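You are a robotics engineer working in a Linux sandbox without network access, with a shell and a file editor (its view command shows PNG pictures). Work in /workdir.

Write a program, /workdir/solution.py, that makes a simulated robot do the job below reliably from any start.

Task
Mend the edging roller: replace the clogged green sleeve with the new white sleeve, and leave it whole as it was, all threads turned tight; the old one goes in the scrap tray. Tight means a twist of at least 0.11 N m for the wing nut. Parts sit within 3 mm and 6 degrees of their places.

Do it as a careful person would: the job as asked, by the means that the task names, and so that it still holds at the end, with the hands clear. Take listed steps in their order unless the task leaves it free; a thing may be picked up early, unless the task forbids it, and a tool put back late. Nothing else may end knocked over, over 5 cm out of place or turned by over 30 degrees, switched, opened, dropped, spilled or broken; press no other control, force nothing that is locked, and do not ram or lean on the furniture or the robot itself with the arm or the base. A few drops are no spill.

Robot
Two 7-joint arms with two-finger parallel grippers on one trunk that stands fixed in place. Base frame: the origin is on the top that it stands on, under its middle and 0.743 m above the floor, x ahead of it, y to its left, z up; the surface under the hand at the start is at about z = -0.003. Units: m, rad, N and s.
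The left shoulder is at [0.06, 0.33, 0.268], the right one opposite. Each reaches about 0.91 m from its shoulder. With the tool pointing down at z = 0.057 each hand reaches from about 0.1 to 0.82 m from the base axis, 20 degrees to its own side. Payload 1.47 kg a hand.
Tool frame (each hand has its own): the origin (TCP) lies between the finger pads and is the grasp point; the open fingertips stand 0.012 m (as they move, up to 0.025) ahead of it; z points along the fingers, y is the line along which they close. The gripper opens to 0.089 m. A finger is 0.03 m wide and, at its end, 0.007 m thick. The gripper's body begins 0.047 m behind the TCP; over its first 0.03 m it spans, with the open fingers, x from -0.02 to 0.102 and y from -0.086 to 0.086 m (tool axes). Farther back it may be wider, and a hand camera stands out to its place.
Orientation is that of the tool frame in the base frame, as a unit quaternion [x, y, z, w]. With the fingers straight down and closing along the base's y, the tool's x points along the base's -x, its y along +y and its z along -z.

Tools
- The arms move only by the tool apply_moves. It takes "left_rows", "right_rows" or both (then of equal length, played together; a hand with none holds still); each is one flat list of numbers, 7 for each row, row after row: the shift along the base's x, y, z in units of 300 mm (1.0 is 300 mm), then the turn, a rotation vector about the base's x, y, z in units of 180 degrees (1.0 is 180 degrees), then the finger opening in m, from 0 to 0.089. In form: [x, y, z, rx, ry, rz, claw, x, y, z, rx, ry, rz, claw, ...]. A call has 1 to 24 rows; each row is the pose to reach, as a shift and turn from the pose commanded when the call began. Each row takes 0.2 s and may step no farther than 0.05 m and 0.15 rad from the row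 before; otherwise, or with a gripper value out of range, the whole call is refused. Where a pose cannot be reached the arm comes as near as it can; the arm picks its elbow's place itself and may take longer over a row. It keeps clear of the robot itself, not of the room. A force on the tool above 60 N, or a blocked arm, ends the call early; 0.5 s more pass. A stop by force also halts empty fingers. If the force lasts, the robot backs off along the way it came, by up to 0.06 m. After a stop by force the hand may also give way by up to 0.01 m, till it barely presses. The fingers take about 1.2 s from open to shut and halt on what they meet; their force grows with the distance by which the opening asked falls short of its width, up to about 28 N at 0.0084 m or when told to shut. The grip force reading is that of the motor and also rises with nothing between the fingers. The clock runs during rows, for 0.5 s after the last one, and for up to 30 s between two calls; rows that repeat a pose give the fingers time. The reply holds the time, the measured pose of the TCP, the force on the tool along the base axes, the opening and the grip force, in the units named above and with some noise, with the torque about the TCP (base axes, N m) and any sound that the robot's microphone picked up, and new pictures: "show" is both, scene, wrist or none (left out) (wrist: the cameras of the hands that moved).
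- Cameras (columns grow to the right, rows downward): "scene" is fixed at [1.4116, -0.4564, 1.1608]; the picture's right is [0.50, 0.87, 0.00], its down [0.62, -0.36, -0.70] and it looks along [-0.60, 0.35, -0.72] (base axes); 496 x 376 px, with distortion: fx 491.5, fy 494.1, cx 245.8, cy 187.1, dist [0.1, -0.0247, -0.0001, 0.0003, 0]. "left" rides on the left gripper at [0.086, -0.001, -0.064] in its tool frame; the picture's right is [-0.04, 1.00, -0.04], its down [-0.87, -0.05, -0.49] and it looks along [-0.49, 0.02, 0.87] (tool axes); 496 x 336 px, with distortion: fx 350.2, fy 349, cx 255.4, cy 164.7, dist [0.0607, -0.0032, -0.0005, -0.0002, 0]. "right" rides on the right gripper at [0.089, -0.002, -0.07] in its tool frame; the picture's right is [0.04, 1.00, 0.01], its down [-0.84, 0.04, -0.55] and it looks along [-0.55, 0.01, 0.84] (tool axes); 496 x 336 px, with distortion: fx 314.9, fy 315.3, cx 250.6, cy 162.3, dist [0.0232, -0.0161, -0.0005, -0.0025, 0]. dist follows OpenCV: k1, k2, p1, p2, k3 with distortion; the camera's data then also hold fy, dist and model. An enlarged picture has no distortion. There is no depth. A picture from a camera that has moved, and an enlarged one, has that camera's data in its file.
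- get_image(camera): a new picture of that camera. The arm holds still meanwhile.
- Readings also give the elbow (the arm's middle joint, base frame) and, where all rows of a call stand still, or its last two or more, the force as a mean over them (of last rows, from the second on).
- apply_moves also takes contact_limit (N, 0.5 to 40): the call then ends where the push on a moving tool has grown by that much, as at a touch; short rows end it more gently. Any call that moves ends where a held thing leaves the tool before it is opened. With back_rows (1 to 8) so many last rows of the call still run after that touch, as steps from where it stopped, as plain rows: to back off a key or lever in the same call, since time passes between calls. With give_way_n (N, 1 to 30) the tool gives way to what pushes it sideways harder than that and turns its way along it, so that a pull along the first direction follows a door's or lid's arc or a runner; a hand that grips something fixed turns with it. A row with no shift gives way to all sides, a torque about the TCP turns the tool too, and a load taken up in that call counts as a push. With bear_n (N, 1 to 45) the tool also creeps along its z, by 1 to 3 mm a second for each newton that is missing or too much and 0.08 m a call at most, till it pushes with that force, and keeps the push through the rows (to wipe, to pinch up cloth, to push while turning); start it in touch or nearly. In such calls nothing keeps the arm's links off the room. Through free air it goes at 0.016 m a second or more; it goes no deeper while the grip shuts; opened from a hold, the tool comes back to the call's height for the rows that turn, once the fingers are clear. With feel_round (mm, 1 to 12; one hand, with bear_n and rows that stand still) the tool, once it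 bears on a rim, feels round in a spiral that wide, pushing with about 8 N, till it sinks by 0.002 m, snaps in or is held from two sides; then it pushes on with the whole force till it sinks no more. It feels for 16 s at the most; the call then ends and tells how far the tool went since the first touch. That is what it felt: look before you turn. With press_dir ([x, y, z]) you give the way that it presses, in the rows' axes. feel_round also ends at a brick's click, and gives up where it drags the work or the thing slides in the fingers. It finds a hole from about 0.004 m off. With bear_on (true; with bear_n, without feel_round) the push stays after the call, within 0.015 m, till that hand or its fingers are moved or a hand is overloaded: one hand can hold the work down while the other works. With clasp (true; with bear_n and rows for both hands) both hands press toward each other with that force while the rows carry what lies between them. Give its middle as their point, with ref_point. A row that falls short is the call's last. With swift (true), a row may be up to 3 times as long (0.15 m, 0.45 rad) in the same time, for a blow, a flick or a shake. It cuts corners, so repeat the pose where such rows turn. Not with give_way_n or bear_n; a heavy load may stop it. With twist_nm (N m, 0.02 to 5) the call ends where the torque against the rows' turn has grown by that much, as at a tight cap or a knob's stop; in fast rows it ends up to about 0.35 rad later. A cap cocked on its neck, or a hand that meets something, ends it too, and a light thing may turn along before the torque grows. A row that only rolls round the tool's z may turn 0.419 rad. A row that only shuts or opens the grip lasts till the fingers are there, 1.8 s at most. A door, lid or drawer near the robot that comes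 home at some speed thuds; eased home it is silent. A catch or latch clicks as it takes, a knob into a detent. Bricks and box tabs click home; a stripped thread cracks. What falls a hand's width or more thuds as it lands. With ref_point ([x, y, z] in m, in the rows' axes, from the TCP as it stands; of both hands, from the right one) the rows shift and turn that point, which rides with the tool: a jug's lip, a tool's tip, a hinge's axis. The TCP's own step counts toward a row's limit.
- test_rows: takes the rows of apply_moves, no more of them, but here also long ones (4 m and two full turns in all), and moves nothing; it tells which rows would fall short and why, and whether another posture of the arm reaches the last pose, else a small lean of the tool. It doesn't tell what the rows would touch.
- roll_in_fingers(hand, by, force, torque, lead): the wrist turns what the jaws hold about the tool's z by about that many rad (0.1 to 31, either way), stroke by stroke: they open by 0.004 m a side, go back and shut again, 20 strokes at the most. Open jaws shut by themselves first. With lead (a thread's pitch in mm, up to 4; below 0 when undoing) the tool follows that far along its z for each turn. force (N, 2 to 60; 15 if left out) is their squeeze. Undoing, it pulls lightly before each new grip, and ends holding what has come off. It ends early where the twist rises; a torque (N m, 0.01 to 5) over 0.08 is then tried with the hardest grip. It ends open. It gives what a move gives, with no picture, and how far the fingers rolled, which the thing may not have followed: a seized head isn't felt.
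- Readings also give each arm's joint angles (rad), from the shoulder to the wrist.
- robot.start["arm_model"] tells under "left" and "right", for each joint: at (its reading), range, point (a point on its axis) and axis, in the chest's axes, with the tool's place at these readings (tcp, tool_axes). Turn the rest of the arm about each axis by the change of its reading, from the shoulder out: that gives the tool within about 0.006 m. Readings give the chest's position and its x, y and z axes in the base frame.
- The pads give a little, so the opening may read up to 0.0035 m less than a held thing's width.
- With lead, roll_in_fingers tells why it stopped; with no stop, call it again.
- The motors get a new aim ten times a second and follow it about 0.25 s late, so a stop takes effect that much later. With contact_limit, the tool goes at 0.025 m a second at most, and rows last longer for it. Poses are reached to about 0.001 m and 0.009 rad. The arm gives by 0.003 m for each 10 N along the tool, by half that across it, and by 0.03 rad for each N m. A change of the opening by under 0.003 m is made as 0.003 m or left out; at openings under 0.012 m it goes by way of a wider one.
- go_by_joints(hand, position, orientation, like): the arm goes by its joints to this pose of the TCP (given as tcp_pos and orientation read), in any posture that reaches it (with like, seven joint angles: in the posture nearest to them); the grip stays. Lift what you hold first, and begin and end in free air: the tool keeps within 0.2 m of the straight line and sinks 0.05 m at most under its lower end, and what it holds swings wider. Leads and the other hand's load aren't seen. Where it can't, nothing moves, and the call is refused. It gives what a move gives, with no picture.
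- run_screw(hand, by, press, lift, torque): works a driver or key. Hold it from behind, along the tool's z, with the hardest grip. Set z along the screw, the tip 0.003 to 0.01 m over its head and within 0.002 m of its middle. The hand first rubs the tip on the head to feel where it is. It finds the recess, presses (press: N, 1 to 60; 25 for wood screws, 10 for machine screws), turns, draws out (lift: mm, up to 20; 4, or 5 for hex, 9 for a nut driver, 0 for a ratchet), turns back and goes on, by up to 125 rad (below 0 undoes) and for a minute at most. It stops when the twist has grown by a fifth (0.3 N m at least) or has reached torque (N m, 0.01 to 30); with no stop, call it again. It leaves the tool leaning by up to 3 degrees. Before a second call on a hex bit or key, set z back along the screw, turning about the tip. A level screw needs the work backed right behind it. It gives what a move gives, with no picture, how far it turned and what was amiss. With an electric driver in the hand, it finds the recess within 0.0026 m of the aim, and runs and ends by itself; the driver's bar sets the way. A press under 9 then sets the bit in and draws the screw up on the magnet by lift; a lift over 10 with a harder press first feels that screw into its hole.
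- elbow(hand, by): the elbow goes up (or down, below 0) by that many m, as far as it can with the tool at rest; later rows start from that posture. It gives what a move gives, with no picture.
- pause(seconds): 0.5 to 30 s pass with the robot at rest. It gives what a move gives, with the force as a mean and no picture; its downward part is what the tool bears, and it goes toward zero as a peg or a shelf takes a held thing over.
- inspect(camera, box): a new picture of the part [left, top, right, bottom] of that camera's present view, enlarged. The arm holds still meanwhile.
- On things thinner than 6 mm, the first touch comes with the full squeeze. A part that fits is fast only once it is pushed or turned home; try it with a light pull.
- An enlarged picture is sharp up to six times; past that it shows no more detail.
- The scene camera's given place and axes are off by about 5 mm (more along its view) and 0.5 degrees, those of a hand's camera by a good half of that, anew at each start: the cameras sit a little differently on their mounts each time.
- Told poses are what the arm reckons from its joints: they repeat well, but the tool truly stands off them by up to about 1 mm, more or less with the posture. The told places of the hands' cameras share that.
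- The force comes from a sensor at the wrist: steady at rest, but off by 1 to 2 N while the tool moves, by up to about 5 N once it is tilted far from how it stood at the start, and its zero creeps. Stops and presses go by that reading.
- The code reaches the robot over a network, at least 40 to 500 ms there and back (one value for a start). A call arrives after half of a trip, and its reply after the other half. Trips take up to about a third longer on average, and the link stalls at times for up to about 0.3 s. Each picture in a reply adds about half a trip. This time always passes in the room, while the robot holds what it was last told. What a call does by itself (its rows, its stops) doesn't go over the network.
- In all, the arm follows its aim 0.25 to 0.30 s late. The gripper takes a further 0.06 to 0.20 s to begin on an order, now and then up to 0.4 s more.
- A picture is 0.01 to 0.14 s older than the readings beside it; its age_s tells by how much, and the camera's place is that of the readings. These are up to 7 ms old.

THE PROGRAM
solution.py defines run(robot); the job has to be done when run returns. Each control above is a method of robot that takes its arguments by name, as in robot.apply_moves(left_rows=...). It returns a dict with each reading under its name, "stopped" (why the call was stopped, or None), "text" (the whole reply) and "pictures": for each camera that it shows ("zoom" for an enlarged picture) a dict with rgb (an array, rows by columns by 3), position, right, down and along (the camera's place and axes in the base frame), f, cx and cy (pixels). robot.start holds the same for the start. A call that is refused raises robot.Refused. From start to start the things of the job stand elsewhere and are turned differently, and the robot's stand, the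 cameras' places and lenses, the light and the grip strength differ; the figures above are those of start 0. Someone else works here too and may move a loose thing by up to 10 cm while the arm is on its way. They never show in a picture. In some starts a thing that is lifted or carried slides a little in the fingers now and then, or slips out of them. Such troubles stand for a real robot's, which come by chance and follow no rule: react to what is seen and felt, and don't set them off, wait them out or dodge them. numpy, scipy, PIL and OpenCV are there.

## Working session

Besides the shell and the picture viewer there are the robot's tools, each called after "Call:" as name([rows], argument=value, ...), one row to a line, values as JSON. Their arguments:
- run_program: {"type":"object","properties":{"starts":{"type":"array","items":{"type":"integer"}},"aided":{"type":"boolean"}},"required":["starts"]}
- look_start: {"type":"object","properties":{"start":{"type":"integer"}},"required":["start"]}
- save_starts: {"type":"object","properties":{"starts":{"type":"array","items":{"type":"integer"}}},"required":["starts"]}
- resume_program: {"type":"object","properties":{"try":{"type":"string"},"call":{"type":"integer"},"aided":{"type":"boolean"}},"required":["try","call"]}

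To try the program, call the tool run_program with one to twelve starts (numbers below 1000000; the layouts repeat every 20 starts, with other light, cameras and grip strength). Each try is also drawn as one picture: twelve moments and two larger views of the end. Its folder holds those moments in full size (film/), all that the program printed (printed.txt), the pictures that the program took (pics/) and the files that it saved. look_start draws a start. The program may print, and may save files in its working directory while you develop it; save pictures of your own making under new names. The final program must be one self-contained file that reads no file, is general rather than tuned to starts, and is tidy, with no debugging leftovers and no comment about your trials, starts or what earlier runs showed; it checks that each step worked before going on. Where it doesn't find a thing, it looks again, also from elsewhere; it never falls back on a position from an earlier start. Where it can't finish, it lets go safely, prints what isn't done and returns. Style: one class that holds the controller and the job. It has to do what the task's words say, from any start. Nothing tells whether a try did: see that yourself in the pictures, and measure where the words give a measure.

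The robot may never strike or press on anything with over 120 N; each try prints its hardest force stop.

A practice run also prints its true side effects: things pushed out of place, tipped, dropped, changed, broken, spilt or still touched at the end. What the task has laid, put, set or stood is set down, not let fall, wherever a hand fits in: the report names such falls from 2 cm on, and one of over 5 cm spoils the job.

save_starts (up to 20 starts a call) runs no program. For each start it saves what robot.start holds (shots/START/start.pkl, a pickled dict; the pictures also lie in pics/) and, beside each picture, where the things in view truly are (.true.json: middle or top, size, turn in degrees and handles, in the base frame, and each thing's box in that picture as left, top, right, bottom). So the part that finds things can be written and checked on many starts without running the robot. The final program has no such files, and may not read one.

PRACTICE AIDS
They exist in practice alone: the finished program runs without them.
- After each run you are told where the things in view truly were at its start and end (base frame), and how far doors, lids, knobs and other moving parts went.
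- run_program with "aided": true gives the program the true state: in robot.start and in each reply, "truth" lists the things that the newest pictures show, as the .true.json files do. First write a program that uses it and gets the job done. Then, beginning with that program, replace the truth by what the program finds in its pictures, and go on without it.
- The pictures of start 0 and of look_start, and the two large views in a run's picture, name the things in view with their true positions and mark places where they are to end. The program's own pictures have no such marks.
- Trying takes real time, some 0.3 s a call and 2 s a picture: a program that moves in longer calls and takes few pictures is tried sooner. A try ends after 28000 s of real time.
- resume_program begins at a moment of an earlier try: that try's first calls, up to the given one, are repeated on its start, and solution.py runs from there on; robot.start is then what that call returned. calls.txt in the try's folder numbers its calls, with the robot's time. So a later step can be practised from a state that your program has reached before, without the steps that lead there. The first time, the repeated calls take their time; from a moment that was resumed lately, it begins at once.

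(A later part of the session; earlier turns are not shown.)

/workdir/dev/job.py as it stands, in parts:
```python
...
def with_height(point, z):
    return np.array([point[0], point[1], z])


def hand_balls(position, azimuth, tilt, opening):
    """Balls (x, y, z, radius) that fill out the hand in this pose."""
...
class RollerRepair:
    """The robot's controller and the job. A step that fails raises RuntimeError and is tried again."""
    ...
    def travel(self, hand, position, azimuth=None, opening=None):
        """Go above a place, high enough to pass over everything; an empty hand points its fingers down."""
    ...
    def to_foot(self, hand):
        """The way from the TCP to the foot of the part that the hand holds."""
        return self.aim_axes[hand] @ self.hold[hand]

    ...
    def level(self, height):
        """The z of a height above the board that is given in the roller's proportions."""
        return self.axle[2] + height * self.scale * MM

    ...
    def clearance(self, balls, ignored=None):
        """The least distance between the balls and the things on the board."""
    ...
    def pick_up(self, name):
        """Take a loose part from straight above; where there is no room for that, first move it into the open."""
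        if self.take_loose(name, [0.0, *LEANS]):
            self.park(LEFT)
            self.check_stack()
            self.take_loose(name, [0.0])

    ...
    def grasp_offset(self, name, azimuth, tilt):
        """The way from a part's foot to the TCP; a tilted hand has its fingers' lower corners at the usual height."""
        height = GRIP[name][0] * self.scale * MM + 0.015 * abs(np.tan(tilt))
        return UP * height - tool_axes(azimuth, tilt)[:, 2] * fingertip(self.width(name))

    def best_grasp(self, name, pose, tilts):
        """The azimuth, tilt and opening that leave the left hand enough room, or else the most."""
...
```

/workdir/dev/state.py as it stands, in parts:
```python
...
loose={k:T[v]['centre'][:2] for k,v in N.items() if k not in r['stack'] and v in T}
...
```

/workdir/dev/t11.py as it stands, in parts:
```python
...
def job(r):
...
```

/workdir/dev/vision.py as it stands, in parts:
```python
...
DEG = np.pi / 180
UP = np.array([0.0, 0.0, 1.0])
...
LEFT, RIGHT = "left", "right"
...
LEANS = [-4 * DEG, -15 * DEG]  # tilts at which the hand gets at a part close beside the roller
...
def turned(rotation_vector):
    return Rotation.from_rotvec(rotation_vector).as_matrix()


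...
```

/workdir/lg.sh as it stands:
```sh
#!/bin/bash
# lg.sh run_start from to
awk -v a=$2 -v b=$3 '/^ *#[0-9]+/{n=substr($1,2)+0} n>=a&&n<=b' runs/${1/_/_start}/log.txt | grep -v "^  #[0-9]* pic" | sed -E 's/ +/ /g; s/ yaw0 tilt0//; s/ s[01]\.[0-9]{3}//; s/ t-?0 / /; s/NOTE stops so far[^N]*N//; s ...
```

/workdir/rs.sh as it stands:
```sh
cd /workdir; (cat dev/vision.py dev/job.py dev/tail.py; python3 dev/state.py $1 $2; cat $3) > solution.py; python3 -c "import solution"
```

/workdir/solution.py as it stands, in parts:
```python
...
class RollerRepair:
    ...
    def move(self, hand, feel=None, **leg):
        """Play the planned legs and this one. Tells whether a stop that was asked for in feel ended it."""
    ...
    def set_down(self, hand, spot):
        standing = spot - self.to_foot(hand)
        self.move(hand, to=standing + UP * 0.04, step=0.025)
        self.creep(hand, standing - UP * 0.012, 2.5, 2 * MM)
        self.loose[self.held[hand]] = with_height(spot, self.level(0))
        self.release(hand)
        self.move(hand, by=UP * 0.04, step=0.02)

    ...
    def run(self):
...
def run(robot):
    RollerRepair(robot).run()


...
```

```bash
cd /workdir && ./lg.sh 031_189 0 70 230
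```

```text
> put_on (nut)
> check_stack ()
 #1 975s L [508.3 -36. 248.3] az51 F [ 0. -0.4 -0.1] Tz 0.01 gap 70.0 
 TRUE nut [ 500. -139. -2.] yaw 158.0 tilt 90
 TRUE spacer [509. -42. 167.] yaw -46.0 tilt 0
 TRUE guard [508. -41. 154.] yaw -57.0 tilt 0
 TRUE new sleeve [508. -41. 42.] yaw -30.0 tilt 0
 TRUE old sleeve [829. -79. 8.] yaw -17.0 tilt 0
 TRUE tray [843. -62. 4.] yaw -4.0 tilt 0
 TRUE frame [611. -48. 4.] yaw -3.0 tilt 0
 #3 978s L [508.5 -35.5 248.3] az-129 F [ 0.1 -0.4 -0.1] Tz 0.01 gap 70.0 
 refine spacer at[508.6 -41.4 3.8] q0.73 0.62
> start_nut ()
 #5 980s L [508.7 -41.5 248.8] az-129 F [ 0.2 -0.2 -0.6] Tz 0.01 gap 0.0 
 #6 982s L [508.9 -42.2 230.3] az-129 F [ 0. -0.7 -0.3] Tz 0.01 gap 0.0 
 #7 986s L [508.7 -42.1 212.7] az-129 F [-0.2 -0.1 0.4] Tz 0.02 gap 0.0 STOP 
 #8 987s L [508.4 -41.8 224.8] az-129 F [ 0.1 -0.6 -0.4] Tz 0.0 gap 0.0 
 = touch_down (0.1887) -> 0.1884 
> bring (nut 0.7047)
> pick_up (nut)
> take_loose (nut (0 -0.06981 -0.2618))
> find (nut)
 #9 988s L [ 540.2 -111.7 249.6] az-133 F [ 0. -0.1 0.3] Tz 0.01 gap 76.7 
 = sight (nut [ 540. -111. 9.8]x270 0.012 1 left) -> None 0.1
> search (nut [ 540. -111. 3.9])
 #11 993s L [500.4 -50.4 348.2] az-176 F [-0.1 -0.4 -0.6] Tz 0.0 gap 88.7 
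 = sight (nut [ 540. -111. 9.8]x270 0.04 0.7 left) -> at[ 503.8 -128.8 11.1] yaw-22 tilt90 q0.51 sc0.17 0.24
 = sight (nut [ 501.7 -134.2 11.1]x90) -> at[ 501.7 -127.8 11.1] yaw-22 tilt90 q0.41 sc0.32 0.36
> is_other_sleeve (nut at[ 501.7 -127.8 11.1] yaw-22 tilt90 q0.41 sc0.32)
 #14 1000s L [ 499.6 -134.1 248.4] az-137 F [-0.1 -0.6 -0.4] Tz 0.0 gap 88.7 
 = sight (nut [ 504. -131.9 -1.3]x90) -> at[ 506.3 -126.3 -1.3] yaw-24 tilt90 q0.52 sc0.35 0.31
 #17 1005s L [ 504. -131.4 248.9] az44 F [-0.1 -0.3 -0.5] Tz 0.0 gap 88.7 
 = sight (nut [ 501.7 -135.9 8. ]x90) -> at[ 502.9 -129.8 8. ] yaw-20 tilt90 q0.52 sc0.34 0.39
 = examine (nut at[ 501.7 -127.8 11.1] yaw-22 tilt90 q0.41 sc0.32) -> at[ 503.3 -128.7 12.2] yaw-19 tilt90 q0.40 s1.027 
> is_other_sleeve (nut at[ 503.3 -128.7 12.2] yaw-19 tilt90 q0.40)
> stand_up (nut at[ 503.3 -128.7 11.1] yaw-19 tilt90 q0.40)
 #20 1009s L [ 499.4 -140.9 248.3] az-109 F [-0.3 -0.5 -0.3] Tz 0.01 gap 52.7 
> pinch (nut [ 499.2 -140.8 11.1])
 #21 1014s L [ 499.5 -140.6 145.2] az-109 F [-0.1 -0.7 0. ] Tz 0.01 gap 52.7 
 #22 1019s L [ 499.4 -140.8 48. ] az-109 F [ 0.3 -0.7 -0.1] Tz 0.02 gap 52.7 
 #23 1023s L [ 499.5 -140.9 26.1] az-109 F [ 0.1 -0.4 0.1] Tz 0.01 gap 52.7 STOP 
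 #24 1024s L [ 499.5 -140.9 28. ] az-109 F [-0.1 -0.5 -0.2] Tz 0.01 gap 52.7 
 #25 1026s L [ 499.5 -141. 28.2] az-109 F [ 0.5 -0.4 0.1] Tz 0.01 gap 37.5 
 = free_spot (left nut 1.117) -> ([ 320.6 -125.4 3.9] -1.833) 
 #26 1029s L [ 320.2 -125.7 304. ] az-105 F [ 0.2 -0.5 -0.3] Tz 0.01 gap 37.5 
 TRUE nut [ 321. -123. 274.] yaw 163.0 tilt 90
 #27 1032s L [ 320.8 -125.3 203.8] az-105 t64 F [-0.1 -2.3 -1.5] Tz -0.06 gap 37.5 
 TRUE nut [ 317. -140. 180.] yaw 149.0 tilt 26
> set_down (left [ 320.6 -125.4 16.6])
 #28 1034s L [ 325.4 -110.9 63.9] az-105 t64 F [-0.5 -1.4 -1.6] Tz 0.04 gap 37.5 
 TRUE nut [ 321. -125. 40.] yaw 149.0 tilt 26
 #29 1037s L [ 324.9 -110.4 38.6] az-105 t64 F [-0.4 -1.7 -1.6] Tz -0.01 gap 37.5 
 TRUE nut [ 321. -125. 15.] yaw 149.0 tilt 26
 #30 1040s L [ 325. -110.9 27.7] az-105 t64 F [ 0.1 -1.9 -1.1] Tz -0.06 gap 37.5 STOP 
 TRUE nut [ 321. -125. 4.] yaw 149.0 tilt 26
 #31 1041s L [ 324.9 -110.9 27.6] az-105 t64 F [ 0. -1.9 -1.5] Tz -0.05 gap 57.3 
 TRUE nut [ 322. -122. 4.] yaw 148.0 tilt 0
 #32 1042s L [ 323.9 -109.8 68. ] az-105 t64 F [-0.2 -2. -1.2] Tz -0.04 gap 57.3 
 #33 1046s L [ 321. -125.7 249.3] az-150 F [ 0.1 -0.5 -0.5] Tz 0.01 gap 88.7 
 = sight (nut [ 320.6 -125.4 9.8]x270 0.012 1 left) -> at[ 321.9 -121.9 3.9] yaw148 tilt0 q0.75 sc0.56 0.54
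 = best_grasp (nut at[ 321.9 -121.9 3.9] yaw148 tilt0 q0.75 sc0.56 (0 -0.06981 -0.2618)) -> (-0.5609 0 0.02718) 
 #35 1051s L [ 321.9 -122. 248.9] az-32 F [ 0.1 -0.9 -0.4] Tz 0.0 gap 27.2 
 #36 1053s L [ 322.3 -122.7 91.7] az-32 F [ 0.1 -0.6 0.1] Tz 0.0 gap 27.2 
 = sight (nut [ 321.9 -121.9 9.8]x1 0.012 0.7) -> at[ 322.2 -122.3 3.9] yaw148 tilt0 q0.84 sc0.62 0.6
 #38 1055s L [ 322.4 -122.8 71.7] az-32 F [ 0.2 -0.5 -0.3] Tz 0.0 gap 27.2 
 #39 1057s L [ 322.1 -122.2 41.7] az-32 F [ 0. -0.4 -0.1] Tz 0.01 gap 27.2 
 = sight (nut [ 322.2 -122.3 9.8]x1 0.04 0.7) -> at[ 322.8 -122.3 3.9] yaw148 tilt0 q0.83 sc0.51 0.53
 #41 1059s L [ 321.9 -122.2 41.6] az-32 F [ 0. -0.7 -0.1] Tz 0.01 gap 3.2 
 #42 1063s L [509. -42.1 250.7] az40 F [ 0.1 -0.6 -0.2] Tz 0.0 gap 3.2 
 TRUE nut [509. -42. 213.] yaw -140.0 tilt 0
 #43 1064s L [508. -42. 241.6] az40 F [ 0.1 -0.7 -0.2] Tz 0.01 gap 3.2 
 TRUE nut [508. -42. 203.] yaw -140.0 tilt 0
 #44 1067s L [508.2 -41.7 222.1] az40 F [ 0.4 -0.5 0.4] Tz 0.0 gap 3.2 STOP 
 TRUE nut [508. -41. 184.] yaw -140.0 tilt 0
 #45 1069s L [508.2 -41.9 223.2] az41 F [ 0.2 -0.8 0. ] Tz 0.01 gap 22.7 
 #46 1070s L [508.6 -41.7 247.2] az41 F [ 0.2 -0.8 -0.4] Tz 0.0 gap 22.7 
> tighten_nut ()
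> grip_nut ()
> check_stack ()
 #47 1072s L [508.6 -42.1 248.8] az50 F [-0.2 -0.3 -0.4] Tz 0.01 gap 69.5 
 #49 1075s L [508.9 -40.9 248.2] az-130 F [ 0.1 -0.6 -0.2] Tz 0.0 gap 69.5 
 refine spacer at[508.5 -41.1 3.9] q0.63 0.52
 = read_nut ((view view)) -> at[508.4 -41.1 183.8] yaw41 tilt0 q0.81 
> align_with_wings (at[508.4 -41.1 183.8] yaw41 tilt0 q0.81 0.02)
 #51 1080s L [508.4 -40.8 248.6] az41 F [ 0. -0.5 -0.2] Tz 0.0 gap 19.5 
 #52 1082s L [508.6 -41.2 221.4] az41 F [-0.2 -0.5 -0.1] Tz 0.0 gap 19.5 
 #53 1084s L [508.7 -41.2 221.6] az41 F [ 0.3 -0.9 -0.5] Tz 0.0 gap 3.2 
 #54 1090s L [508.2 -41.5 221.2] az-130 F [-0.6 -2.9 -0.5] Tz 0.01 gap 3.2 
 #55 1093s L [508.7 -40.8 221.2] az51 F [ 0.2 -0.4 -0.4] Tz 0.0 gap 51.2 
 #56 1096s L [508.5 -41.2 221. ] az50 F [ 0.5 -0.5 -0.5] Tz 0.0 gap 3.2 
 #57 1102s L [508.3 -41.4 220.5] az-130 F [-0.3 -0.2 -0.1] Tz 0.01 gap 3.2 
 #58 1105s L [508.6 -41.3 220.9] az50 F [-0.1 -0.5 -0.4] Tz 0.01 gap 50.8 
 #59 1107s L [508.6 -41.2 220.7] az50 F [-0.2 -0.1 -0.1] Tz 0.0 gap 3.2 
 #60 1114s L [508.3 -41.6 220.2] az-130 F [ 0.1 -0.4 -0.6] Tz 0.0 gap 3.2 
 #61 1117s L [508.8 -40.9 220.2] az50 F [ 0.3 -0.3 -0.2] Tz 0.0 gap 51.2 
 #62 1119s L [508.6 -41. 219.5] az50 F [ 0.8 -0.8 -0.2] Tz -0.01 gap 3.2 
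 #63 1128s L [508.1 -41.4 219. ] az-130 F [-0.8 -3.2 -0.3] Tz -0.01 gap 3.2 
 TRUE nut [508. -41. 182.] yaw -130.0 tilt 0
 #64 1131s L [508.4 -41.1 219.2] az51 F [ 0.2 -0.7 -0.5] Tz 0.0 gap 51.5 
 #65 1133s L [508.5 -41. 219.1] az50 F [-0.1 -0.4 -0.5] Tz 0.0 gap 3.2 
 #66 1141s L [508.3 -41.6 218.9] az-130 F [-0.1 -0.3 0.4] Tz 0.0 gap 3.2 
 #67 1144s L [508.8 -41.1 219. ] az51 F [ 0.4 -0.1 -0.1] Tz 0.01 gap 50.8 
 #68 1146s L [508.7 -41.1 218.9] az51 F [-0.1 -0.5 0. ] Tz 0.0 gap 3.2 
 #69 1154s L [508.4 -41.5 218.5] az-130 F [ 0.1 -0.7 -0.2] Tz 0.0 gap 3.2 
 #70 1158s L [508.7 -41.1 218.2] az51 F [ 0.5 -0.6 0.1] Tz 0.0 gap 50.8 
```

```bash
cd /workdir && grep -n "stops so far" runs/031_start189/log.txt | head -2 | cut -c1-250; grep -n "stops so far" runs/030_start189/log.txt | head -2 | cut -c1-250;  grep -n "stops so far" runs/029_start189/log.txt | head -2 | cut -c1-250; ls runs/031_start189; for r in runs/02[3579]_*; do echo $r $(grep -o "stops so far[^N]*N" $r/log.txt 2>/dev/null | tail -1); done | grep stops
```

```text
18:  #7 986s L [508.7 -42.1 212.7] az-129 t0 F [-0.2 -0.1  0.4] Tz 0.02 gap 0.0 STOP NOTE stops so far: 1, the hardest at 100 N
50:  #23 1023s L [ 499.5 -140.9   26.1] az-109 t0 F [ 0.1 -0.4  0.1] Tz 0.01 gap 52.7 STOP NOTE stops so far: 1, the hardest at 100 N
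calls.txt
film
film.png
log.txt
pics
printed.txt
recs.pkl
solution.py
runs/023_start166 stops so far: 1, the hardest at 60 N
runs/025_start177 stops so far: 1, the hardest at 60 N
```

```bash
cd /workdir && paste <(cut -d' ' -f1,2,4- runs/030_start189/calls.txt) <(cut -d' ' -f2,4- runs/031_start189/calls.txt) | awk 'NR>=388&&NR<=478{d=$4-$2; if (d-p>0.35||p-d>0.35) print $0, "log#" $1-391, d; p=d}'; cat runs/031_start189/printed.txt | tail -3
```

```text
392 804.6 apply_moves	802.4 apply_moves log#1 -2.2
395 812.8 apply_moves	808.3 apply_moves log#4 -4.5
400 824.3 apply_moves	815.5 apply_moves log#9 -8.8
401 827.9 apply_moves	817.1 apply_moves log#10 -10.8
403 831.2 apply_moves	819.4 apply_moves log#12 -11.8
404 832.4 go_by_joints	821.5 go_by_joints log#13 -10.9
433 886.8 apply_moves	876.6 apply_moves log#42 -10.2
451 921.9 apply_moves	922.9 apply_moves log#60 1
477 973.2 apply_moves	972.3 get_image log#86 -0.9
```

```bash
cd /workdir && ./rs.sh 029_189 389 dev/e10.py && tail -8 solution.py | cut -c1-150
```

```text
    pickle.dump(_S['recs'],open('recs.pkl','wb'))

def _test(job):
    job.scrapped=True; job.tray=job.loose.pop('old sleeve'); job.loose={}
    job.aim[LEFT][5]=0; job.held[LEFT]='nut'; job.grip_width[LEFT]=0.037; job.hold[LEFT]=np.array([0,0,0.0173])
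    try: job.travel(LEFT,np.array([.3223,-.130,.3039]),-1.8326); print('no shift'); job.grip_width[LEFT]=0.05; job.check_grip(LEFT)
    except RuntimeError: pass
    job.free_left_hand(); job.run()
```

Call:
resume_program(try="029_start189", call=389, aided=true)

```text
start 189: the program ran to its end; ended at 1154 s after 146 calls; force stops 0; side effects: none; picture: runs/032_start189/film.png
truly, at the start (base frame, m): new white sleeve middle [0.441, 0.085, 0.055], turned -31.0 degrees; black end plug middle [0.508, -0.041, 0.143], turned -4.0 degrees; yellow edge guard middle [0.508, -0.041, 0.161], turned -4.0 degrees; brass spacer middle [0.508, -0.041, 0.171], turned -4.0 degrees; wing nut middle [0.508, -0.041, 0.188], turned -50.0 degrees; clogged green sleeve middle [0.508, -0.041, 0.094], turned -4.0 degrees; roller scrap top [0.842, -0.062, 0.008], turned -4.0 degrees
truly, at the end (base frame, m): new white sleeve middle [0.508, -0.041, 0.094], turned -30.0 degrees; yellow edge guard middle [0.508, -0.041, 0.16], turned -57.0 degrees; brass spacer middle [0.508, -0.041, 0.171], turned -47.0 degrees; wing nut middle [0.508, -0.041, 0.188], turned 147.0 degrees; clogged green sleeve middle [0.829, -0.079, 0.059], turned -17.0 degrees; roller scrap top [0.842, -0.062, 0.008], turned -4.0 degrees
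no shift
```

```bash
cd /workdir && grep -n "FAIL\|best_grasp\|> park\|> search\|feel_for" runs/032_start189/log.txt | cut -c1-220; ./lg.sh 032_189 0 40 170 | grep -v "^ TRUE \(spacer\|guard\|new\|old\|tray\|frame\|hub\)" | head -70
```

```text
10:> park (left)
51:> search (nut [ 451.2 -137.5    3.9])
94: = best_grasp (nut at[ 322.4 -124.9    3.9] yaw1 tilt0 q0.75 s1.027 sc0.50 (0 -0.06981 -0.2618)) -> (-3.129 0 0.02718) 
 #1 805s L [ 322.3 -130.6 303.3] az-105 F [-0.1 -0.1 -0.3] Tz 0.01 gap 37.5 
 TRUE nut [ 323. -129. 273.] yaw 165.0 tilt 90
> free_left_hand ()
> lift_clear (left)
> park (left)
 = free_spot (left nut) -> ([ 451.2 -137.5 3.9] -1.778) 
 #2 807s L [ 451.4 -137.8 248.9] az-102 F [-0.1 -0.3 -0.2] Tz 0.01 gap 37.5 
 TRUE nut [ 452. -136. 219.] yaw 168.0 tilt 90
> set_down (left [ 451.2 -137.5 3.9])
 #3 809s L [ 451.2 -138.4 61.2] az-102 F [ 0.2 -0.5 -0.3] Tz 0.02 gap 37.5 
 TRUE nut [ 452. -136. 31.] yaw 168.0 tilt 90
 #4 813s L [ 451.3 -138.2 35.4] az-102 F [ 0.3 -0.5 -0.2] Tz 0.02 gap 37.5 
 TRUE nut [ 452. -136. 5.] yaw 168.0 tilt 90
 #5 815s L [ 451. -137.9 28.2] az-102 F [ 0. -0.1 0.3] Tz 0.0 gap 37.5 STOP
 TRUE nut [ 451. -136. -2.] yaw 168.0 tilt 90
 #6 816s L [ 451. -137.9 28.2] az-102 F [ 0. -0.4 0. ] Tz 0.01 gap 57.3 
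 #7 817s L [ 450.6 -137.5 67.9] az-102 F [ 0.5 -0.4 -0.8] Tz 0.01 gap 57.3 
 #8 819s L [ 450.7 -138.1 148.2] az-102 F [ 0.2 -0.6 -0.5] Tz 0.01 gap 57.3 
 #9 824s L [349.6 269.6 350. ] az-12 F [ 0. -0.4 -0.5] Tz 0.01 gap 57.3 
> put_on (nut)
> check_stack ()
 #10 828s L [508.1 -42.3 249.2] az51 F [ 0.1 -0.7 -0.3] Tz 0.01 gap 70.5 
 #12 831s L [508.1 -40.8 249.2] az-130 F [-0.2 -0.6 -0.3] Tz 0.02 gap 70.5 
> swing (left [508.1 -41.2 298.7] -2.263 0 (-0.023 0.541 0.958 1.485 -0.45 1.342))
 #13 832s L [507.6 -40.8 298.8] az-130 F [ 0.2 -0.7 -0.5] Tz 0.0 gap 70.5 J [ 0. 0.5 1. 1.3 -0.4 1.5 -1.3]
> swing (left [508.1 -41.2 298.7] -2.263 0 None)
 #14 834s L [507.9 -41.1 299. ] az-130 F [-0.3 -0.4 -0.3] Tz 0.01 gap 70.5 J [ 0.7 0.4 0. 1.3 -0. 1.4 -1.6]
 #15 836s L [508.3 -41.8 248.8] az-130 F [ 0. -0.2 -0.1] Tz 0.02 gap 70.5 
 refine spacer at[508.2 -41.2 4. ] q0.73 0.62
> start_nut ()
 #17 839s L [508.1 -41.7 248.8] az-130 F [ 0.1 -0.4 -0.1] Tz 0.02 gap 0.0 
 #18 841s L [508.3 -41.6 230.7] az-130 F [ 0.3 -0.4 0. ] Tz 0.01 gap 0.0 
 #19 844s L [508.3 -41.5 212.8] az-130 F [-0.1 0. 0.5] Tz 0.02 gap 0.0 STOP
 #20 845s L [508.1 -41.2 224.8] az-130 F [-0.1 -0.7 -0.5] Tz 0.0 gap 0.0 
 = touch_down (0.1887) -> 0.1885 
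> bring (nut 0.7046)
> pick_up (nut)
> take_loose (nut (0 -0.06981 -0.2618))
> find (nut)
 #21 847s L [ 450.8 -137.8 248.6] az-140 F [ 0. -0.4 -0.3] Tz 0.02 gap 88.7 
 = sight (nut [ 451.2 -137.5 9.8]x270 0.012 1 left) -> at[ 453. -125.2 11.1] yaw-10 tilt90 q0.57 sc0.26 0.29
> search (nut [ 451.2 -137.5 3.9])
 #23 852s L [451.2 -50. 348.7] az-179 F [ 0. -0.3 -0.3] Tz 0.02 gap 88.7 
 = sight (nut [ 451.2 -137.5 9.8]x270 0.04 0.7 left) -> at[ 454.2 -125.2 11.1] yaw-14 tilt90 q0.63 sc0.34 0.32
 = sight (nut [ 452.8 -130.9 11.1]x90) -> at[ 454.3 -125.1 11.1] yaw-14 tilt90 q0.51 sc0.31 0.27
> is_other_sleeve (nut at[ 454.3 -125.1 11.1] yaw-14 tilt90 q0.51 sc0.31)
 #26 860s L [ 452.8 -131. 247.9] az-140 F [ 0.1 -0.2 -0.1] Tz 0.01 gap 88.7 
 = sight (nut [ 453.5 -130.5 8. ]x90) -> at[ 453.6 -124.7 8. ] yaw-11 tilt90 q0.58 sc0.26 0.29
 #29 864s L [ 452.5 -130.4 248.7] az41 F [ 0. -0.7 -0.4] Tz 0.02 gap 88.7 
 = sight (nut [ 449.8 -133.3 1.8]x90) -> at[ 451.3 -127.6 1.8] yaw-13 tilt90 q0.54 sc0.25 0.28
 = examine (nut at[ 454.3 -125.1 11.1] yaw-14 tilt90 q0.51 sc0.31) -> at[ 453.1 -125.5 12.8] yaw-12 tilt90 q0.47 s1.027 
> is_other_sleeve (nut at[ 453.1 -125.5 12.8] yaw-12 tilt90 q0.47)
> stand_up (nut at[ 453.1 -125.5 11.1] yaw-12 tilt90 q0.47)
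 #32 869s L [ 450.4 -138. 248.6] az-102 F [-0.1 -0.2 -0.2] Tz 0.02 gap 52.7 
> pinch (nut [ 450.5 -138. 11.1])
 #33 874s L [ 450.5 -138.7 146. ] az-102 F [-0.3 -0.1 0.1] Tz 0.02 gap 52.7 
 #34 879s L [ 450.7 -138.1 47.7] az-102 F [0.1 0. 0. ] Tz 0.02 gap 52.7 
 #35 883s L [ 450.8 -138.2 25.9] az-102 F [ 0. -0.1 0.4] Tz 0.01 gap 53.2 STOP
 #36 884s L [ 451.1 -138.4 28.4] az-101 F [ 0.1 -0.2 -0.3] Tz 0.02 gap 52.7 
 #37 885s L [ 450.8 -138.5 28.6] az-102 F [ 0.4 -0.3 -0.2] Tz 0.01 gap 37.5 
 = free_spot (left nut 1.117) -> ([ 321.7 -128.4 3.9] -1.833) 
 #38 889s L [ 321.5 -128.4 304.5] az-105 F [ 0. -0.2 -0.2] Tz 0.01 gap 37.5 
 TRUE nut [ 322. -126. 274.] yaw 164.0 tilt 90
 #39 891s L [ 322.6 -128.5 204.4] az-105 t64 F [-0.2 -1.3 -1.4] Tz -0.01 gap 37.5 
 TRUE nut [ 318. -143. 179.] yaw 179.0 tilt 26
> set_down (left [ 321.7 -128.4 16.6])
 #40 893s L [ 326. -114.2 65. ] az-105 t64 F [-0.5 -1.1 -1.1] Tz 0.05 gap 37.5 
 TRUE nut [ 322. -128. 40.] yaw 179.0 tilt 26
```

```bash
cd /workdir && awk '/^ *#[0-9]+/{n=substr($1,2)+0} /put_on \(nut\)/{print n}' runs/029_start189/log.txt; cat > dev/e12.py <<'E'
def _test(job):
    job.scrapped=True; job.tray=job.loose.pop('old sleeve',None); job.loose={'nut':job.loose['nut']}
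    for xy,az in (((0.540,-0.111),-np.pi),((0.461,-0.104),11*DEG)):
        job.pick_up('nut'); spot=with_height(xy,job.level(0))
        job.travel(LEFT,spot+[0,-0.02,0],az)
        print('clear',job.clearance(hand_balls(spot-job.to_foot(LEFT),job.aim[LEFT][3],0,0.023),'nut'))
        break
E
python3 - <<'E'
import sys; sys.path.insert(0,'/workdir')
import os; os.system('cat dev/vision.py dev/job.py > tmp/sol_t.py'); sys.path.insert(0,'tmp')
from sol_t import *
j=RollerRepair.__new__(RollerRepair); j.axle=np.array([.5086,-.0356,.0039]); j.scale=1.027; j.handle=-5*DEG; j.loose={}; j.aim={LEFT:np.array([.5,0,.25,-2.2,0,.07])}
for xy,yaw in (((.5405,-.1106),0),((.4613,-.1038),11),((.5405,-.1106),40),((.5405,-.1106),100),((.508,-.115),0),((.508,.045),0)):
    pose={'origin':with_height(xy,.0039),'axes':turned(UP*yaw*DEG)}
    a,t,o=j.best_grasp('nut',pose,[0.0,*LEANS]); b=hand_balls(pose['origin']+j.grasp_offset('nut',a,t),a,t,o)
    print(xy,yaw,'az',round(a/DEG),'tilt',round(t/DEG),'body',round(1000*j.clearance(b[b[:,3]>.01],'nut'),1),'whole',round(1000*j.clearance(b,'nut'),1))
E
```

```text
314
358
466
(0.5405, -0.1106) 0 az -40 tilt -4 body -4.4 whole -4.4
(0.4613, -0.1038) 11 az -149 tilt -15 body 26.6 whole 1.5
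(0.5405, -0.1106) 40 az -120 tilt -15 body 8.4 whole -0.5
(0.5405, -0.1106) 100 az -120 tilt -15 body 8.4 whole -0.5
(0.508, -0.115) 0 az -140 tilt -15 body 9.2 whole -1.4
(0.508, 0.045) 0 az 40 tilt -15 body 9.6 whole -0.9
```

```bash
cd /workdir && cat > dev/e12.py <<'E'
def _test(job):
    job.scrapped=True; job.tray=job.loose.pop('old sleeve',np.array([.842,-.062,.004])); job.loose={'nut':job.loose['nut']}
    job.pick_up('nut'); spot=with_height((0.478,-0.110),job.level(0))
    job.travel(LEFT,spot,-120*DEG); job.move(LEFT,tilt=-15*DEG); job.set_down(LEFT,spot)
    bring=job.bring; once=[0.006,0.012]
    def off(name,az=None):
        bring(name,az)
        if once: job.move(LEFT,by=job.aim_axes[LEFT][:,1]*once.pop())
    job.bring=off
    job.run()
E
./rs.sh 029_189 318 dev/e12.py; grep -n "job.loose={k\|job.stack={k" solution.py | cut -c1-200; ./lg.sh 029_189 313 320 120
```

```text
1432:    job.stack={k:SEAT[k] for k in ['axle', 'hub', 'new sleeve', 'plug', 'guard', 'spacer']}
1433:    job.loose={k:with_height(v,job.level(0)) for k,v in {'nut': [0.452, -0.138], 'old sleeve': [0.829, -0.079]}.items()}
 #313 655s L [508.3 -41.7 193.1] az-168 F [-0.2 0. -0.6] Tz 0.01 gap 38.5 
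 #314 656s L [508.4 -41.4 218.1] az-168 F [-0.1 -0.4 -0.8] Tz 0.01 gap 38.5 
> put_on (nut)
> check_stack ()
 #315 659s L [508.4 -41. 248.5] az-129 F [-0.1 -0.4 -0.7] Tz 0.01 gap 70.5 
 #317 662s L [508.8 -40.7 248.9] az50 F [ 0. -0.2 -0.5] Tz 0.01 gap 70.5 
> swing (left [508.4 -41. 298.7] 0.8795 0 (1.103 0.417 -0.524 1.491 0.215 1.29))
 #318 663s L [508.2 -41.1 298.8] az50 F [-0.3 0. -0.4] Tz 0.0 gap 70.5 J [ 1.1 0.4 -0.5 1.4 0.2 1.4 1.4]
> swing (left [508.4 -41. 298.7] 0.8795 0 None)
 #319 665s L [508.3 -41.4 299.6] az50 F [-0.6 0.3 -0.3] Tz 0.0 gap 70.5 J [ 0.7 0.4 0. 1.4 -0. 1.4 1.6]
 #320 666s L [508.2 -41. 249.7] az50 F [-0.3 -0.1 0.2] Tz 0.01 gap 70.5 
```

Call:
resume_program(try="029_start189", call=320, aided=true)

```text
start 189: the program ran to its end; ended at 1173 s after 226 calls; force stops 0; side effects: none; picture: runs/033_start189/film.png
truly, at the start (base frame, m): new white sleeve middle [0.441, 0.085, 0.055], turned -31.0 degrees; black end plug middle [0.508, -0.041, 0.143], turned -4.0 degrees; yellow edge guard middle [0.508, -0.041, 0.161], turned -4.0 degrees; brass spacer middle [0.508, -0.041, 0.171], turned -4.0 degrees; wing nut middle [0.508, -0.041, 0.188], turned -50.0 degrees; clogged green sleeve middle [0.508, -0.041, 0.094], turned -4.0 degrees; roller scrap top [0.842, -0.062, 0.008], turned -4.0 degrees
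truly, at the end (base frame, m): new white sleeve middle [0.508, -0.041, 0.094], turned -30.0 degrees; yellow edge guard middle [0.508, -0.041, 0.16], turned -57.0 degrees; brass spacer middle [0.508, -0.041, 0.171], turned -46.0 degrees; wing nut middle [0.508, -0.041, 0.188], turned 147.0 degrees; clogged green sleeve middle [0.829, -0.079, 0.059], turned -17.0 degrees; roller scrap top [0.843, -0.062, 0.008], turned -4.0 degrees
#65 the nut does not go onto the axle
#103 the nut does not go onto the axle
```

```bash
cd /workdir && ./lg.sh 033_189 24 106 190 | grep -v "^ TRUE \(spacer\|guard\|new\|old\|tray\|hub\)\|sight\|swing\| J \[" | grep -A3 "best_grasp\|^> park\|^> check\|feel_for\|FAIL\|note_slide" | cut -c1-190 | head -90
```

```text
 = best_grasp (nut at[ 478.1 -112.2 3.9] yaw60 tilt0 q0.48 sc0.33 (0 -0.06981 -0.2618)) -> (-1.746 -0.2618 0.036) 
 #36 736s L [ 476.4 -118.8 248.8] az-100 F [-0.2 -0.6 -0.2] Tz 0.01 gap 36.0 
 #37 738s L [ 477.1 -118.1 95.4] az-100 t-15 F [-0.1 -0.4 -0.6] Tz 0.01 gap 36.0 
 #39 740s L [ 476.7 -117.7 74.6] az-100 t-15 F [ 0.2 -0.2 -0.4] Tz 0.03 gap 36.0 
--
> park (left)
 = free_spot (left nut) -> ([ 451.4 -137.4 3.9] -1.958) 
 #43 747s L [ 450.9 -137.9 253.2] az-112 t-15 F [ 0.5 0. -0.6] Tz 0.04 gap 3.2 
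 TRUE nut [ 453. -134. 208.] yaw -112.0 tilt 13
--
> check_stack ()
 #49 761s L [508.1 -41.8 248.3] az-130 F [-0.1 -0.1 -0.2] Tz 0.02 gap 69.5 
 #51 764s L [507.7 -41.3 248.4] az50 F [-0.2 -0.3 -0.4] Tz 0.02 gap 69.5 
 refine spacer at[508.1 -41.1 3.7] q0.73 0.64
--
 = best_grasp (nut at[ 450.9 -137.6 3.9] yaw68 tilt0 q0.71 sc0.51 (0)) -> (-1.951 0 0.02718) 
 #55 773s L [ 451.1 -137.9 248.6] az-112 F [ 0.2 -0.6 -0.5] Tz 0.01 gap 27.5 
 #56 775s L [ 451.2 -137.7 92.3] az-112 F [ 0.2 -0.3 -0.3] Tz 0.01 gap 27.5 
 #58 777s L [ 450.8 -138.2 73.2] az-112 F [ 0.4 -0.5 -0.3] Tz 0.01 gap 27.5 
--
FAIL #65 put_on the nut does not go onto the axle
> free_left_hand ()
> lift_clear (left)
 #66 793s L [516. -49.9 246.4] az40 F [-0.2 0. -0.6] Tz 0.01 gap 3.2 
--
> park (left)
 = free_spot (left nut) -> ([ 451.3 -137.3 3.9] -1.958) 
 #67 796s L [ 451.1 -137.3 250.3] az-112 F [ 0. -0.2 -0.7] Tz 0.01 gap 3.2 
 TRUE nut [ 451. -137. 211.] yaw -112.0 tilt 0
--
> check_stack ()
 #75 818s L [508.2 -41.5 248.8] az50 F [ 0.3 -0.2 0.1] Tz 0.01 gap 69.5 
 #77 821s L [508. -41.2 248.3] az-130 F [ 0. -0.5 -0.4] Tz 0.01 gap 69.5 
 #80 825s L [508. -41.1 249.6] az-130 F [-0.2 -0.3 0.1] Tz 0.02 gap 70.0 
--
 = best_grasp (nut at[ 451.3 -137.6 3.9] yaw68 tilt0 q0.73 sc0.49 (0 -0.06981 -0.2618)) -> (-1.953 0 0.02718) 
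 #88 841s L [ 451. -138.1 249. ] az-112 F [ 0.2 -0.4 -0.3] Tz 0.01 gap 27.2 
 #89 844s L [ 451.5 -137.7 92.2] az-112 F [-0.1 -0.1 -0.3] Tz 0.02 gap 27.2 
 #91 846s L [ 451.6 -137.9 71.8] az-112 F [ 0. -0.1 -0.2] Tz 0.01 gap 27.2 
--
> note_slide ()
 slide nut believed 188.6 seen 188.6 true 188.0 score 0.30
 #100 861s L [512.9 -45.9 226.4] az40 F [ 0.1 -0.1 0.9] Tz 0.01 gap 3.2 STOP
> note_slide ()
 slide nut believed 188.4 seen 188.6 true 188.0 score 0.39
> feel_for_hole (3)
 #102 869s L [516.7 -46.5 213.8] az40 F [-0.2 -0.2 0.8] Tz 0.01 gap 3.2 STOP NOTE the left tool went since the first touch: [0.0043, -0.0003, -0.0125] : it sank and bears again, or is held f
 TRUE nut [517. -46. 176.] yaw 40.0 tilt 1
 #103 871s L [516.8 -46.5 213.8] az40 F [-0.1 -0.5 -0.1] Tz 0.01 gap 3.2 
FAIL #103 put_on the nut does not go onto the axle
> free_left_hand ()
> lift_clear (left)
 #104 873s L [516.4 -46.7 246.4] az40 F [-0.2 -0.2 -0.4] Tz 0.01 gap 3.2 
--
> park (left)
 = free_spot (left nut) -> ([ 451.5 -137.2 3.9] -1.958) 
 #105 876s L [ 451.6 -137.2 250.1] az-112 F [ 0. 0. -0.1] Tz 0.02 gap 3.2 
 TRUE nut [ 452. -137. 212.] yaw -112.0 tilt 1
```

```bash
cd /workdir && cat dev/vision.py dev/job.py > solution.py && cp solution.py dev/final_b.py && python3 -c "import solution" && awk 'length>120' solution.py | wc -l && grep -n "print(\|open(\|truth" solution.py; python3 - <<'E'
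import ast,re,collections
s=open('solution.py').read(); t=ast.parse(s)
names=[n.name for n in ast.walk(t) if isinstance(n,ast.FunctionDef)]+[x.id for n in t.body if isinstance(n,ast.Assign) for tg in n.targets for x in ast.walk(tg) if isinstance(x,ast.Name)]
print([n for n in names if len(re.findall(r'\b'+n+r'\b',s))<2]); print(len(s.splitlines()))
E
```

```text
0
1350:            print(f"Stopped, as {troubles[-1]}. Not done: {self.undone()}.")
['__init__']
1354
```

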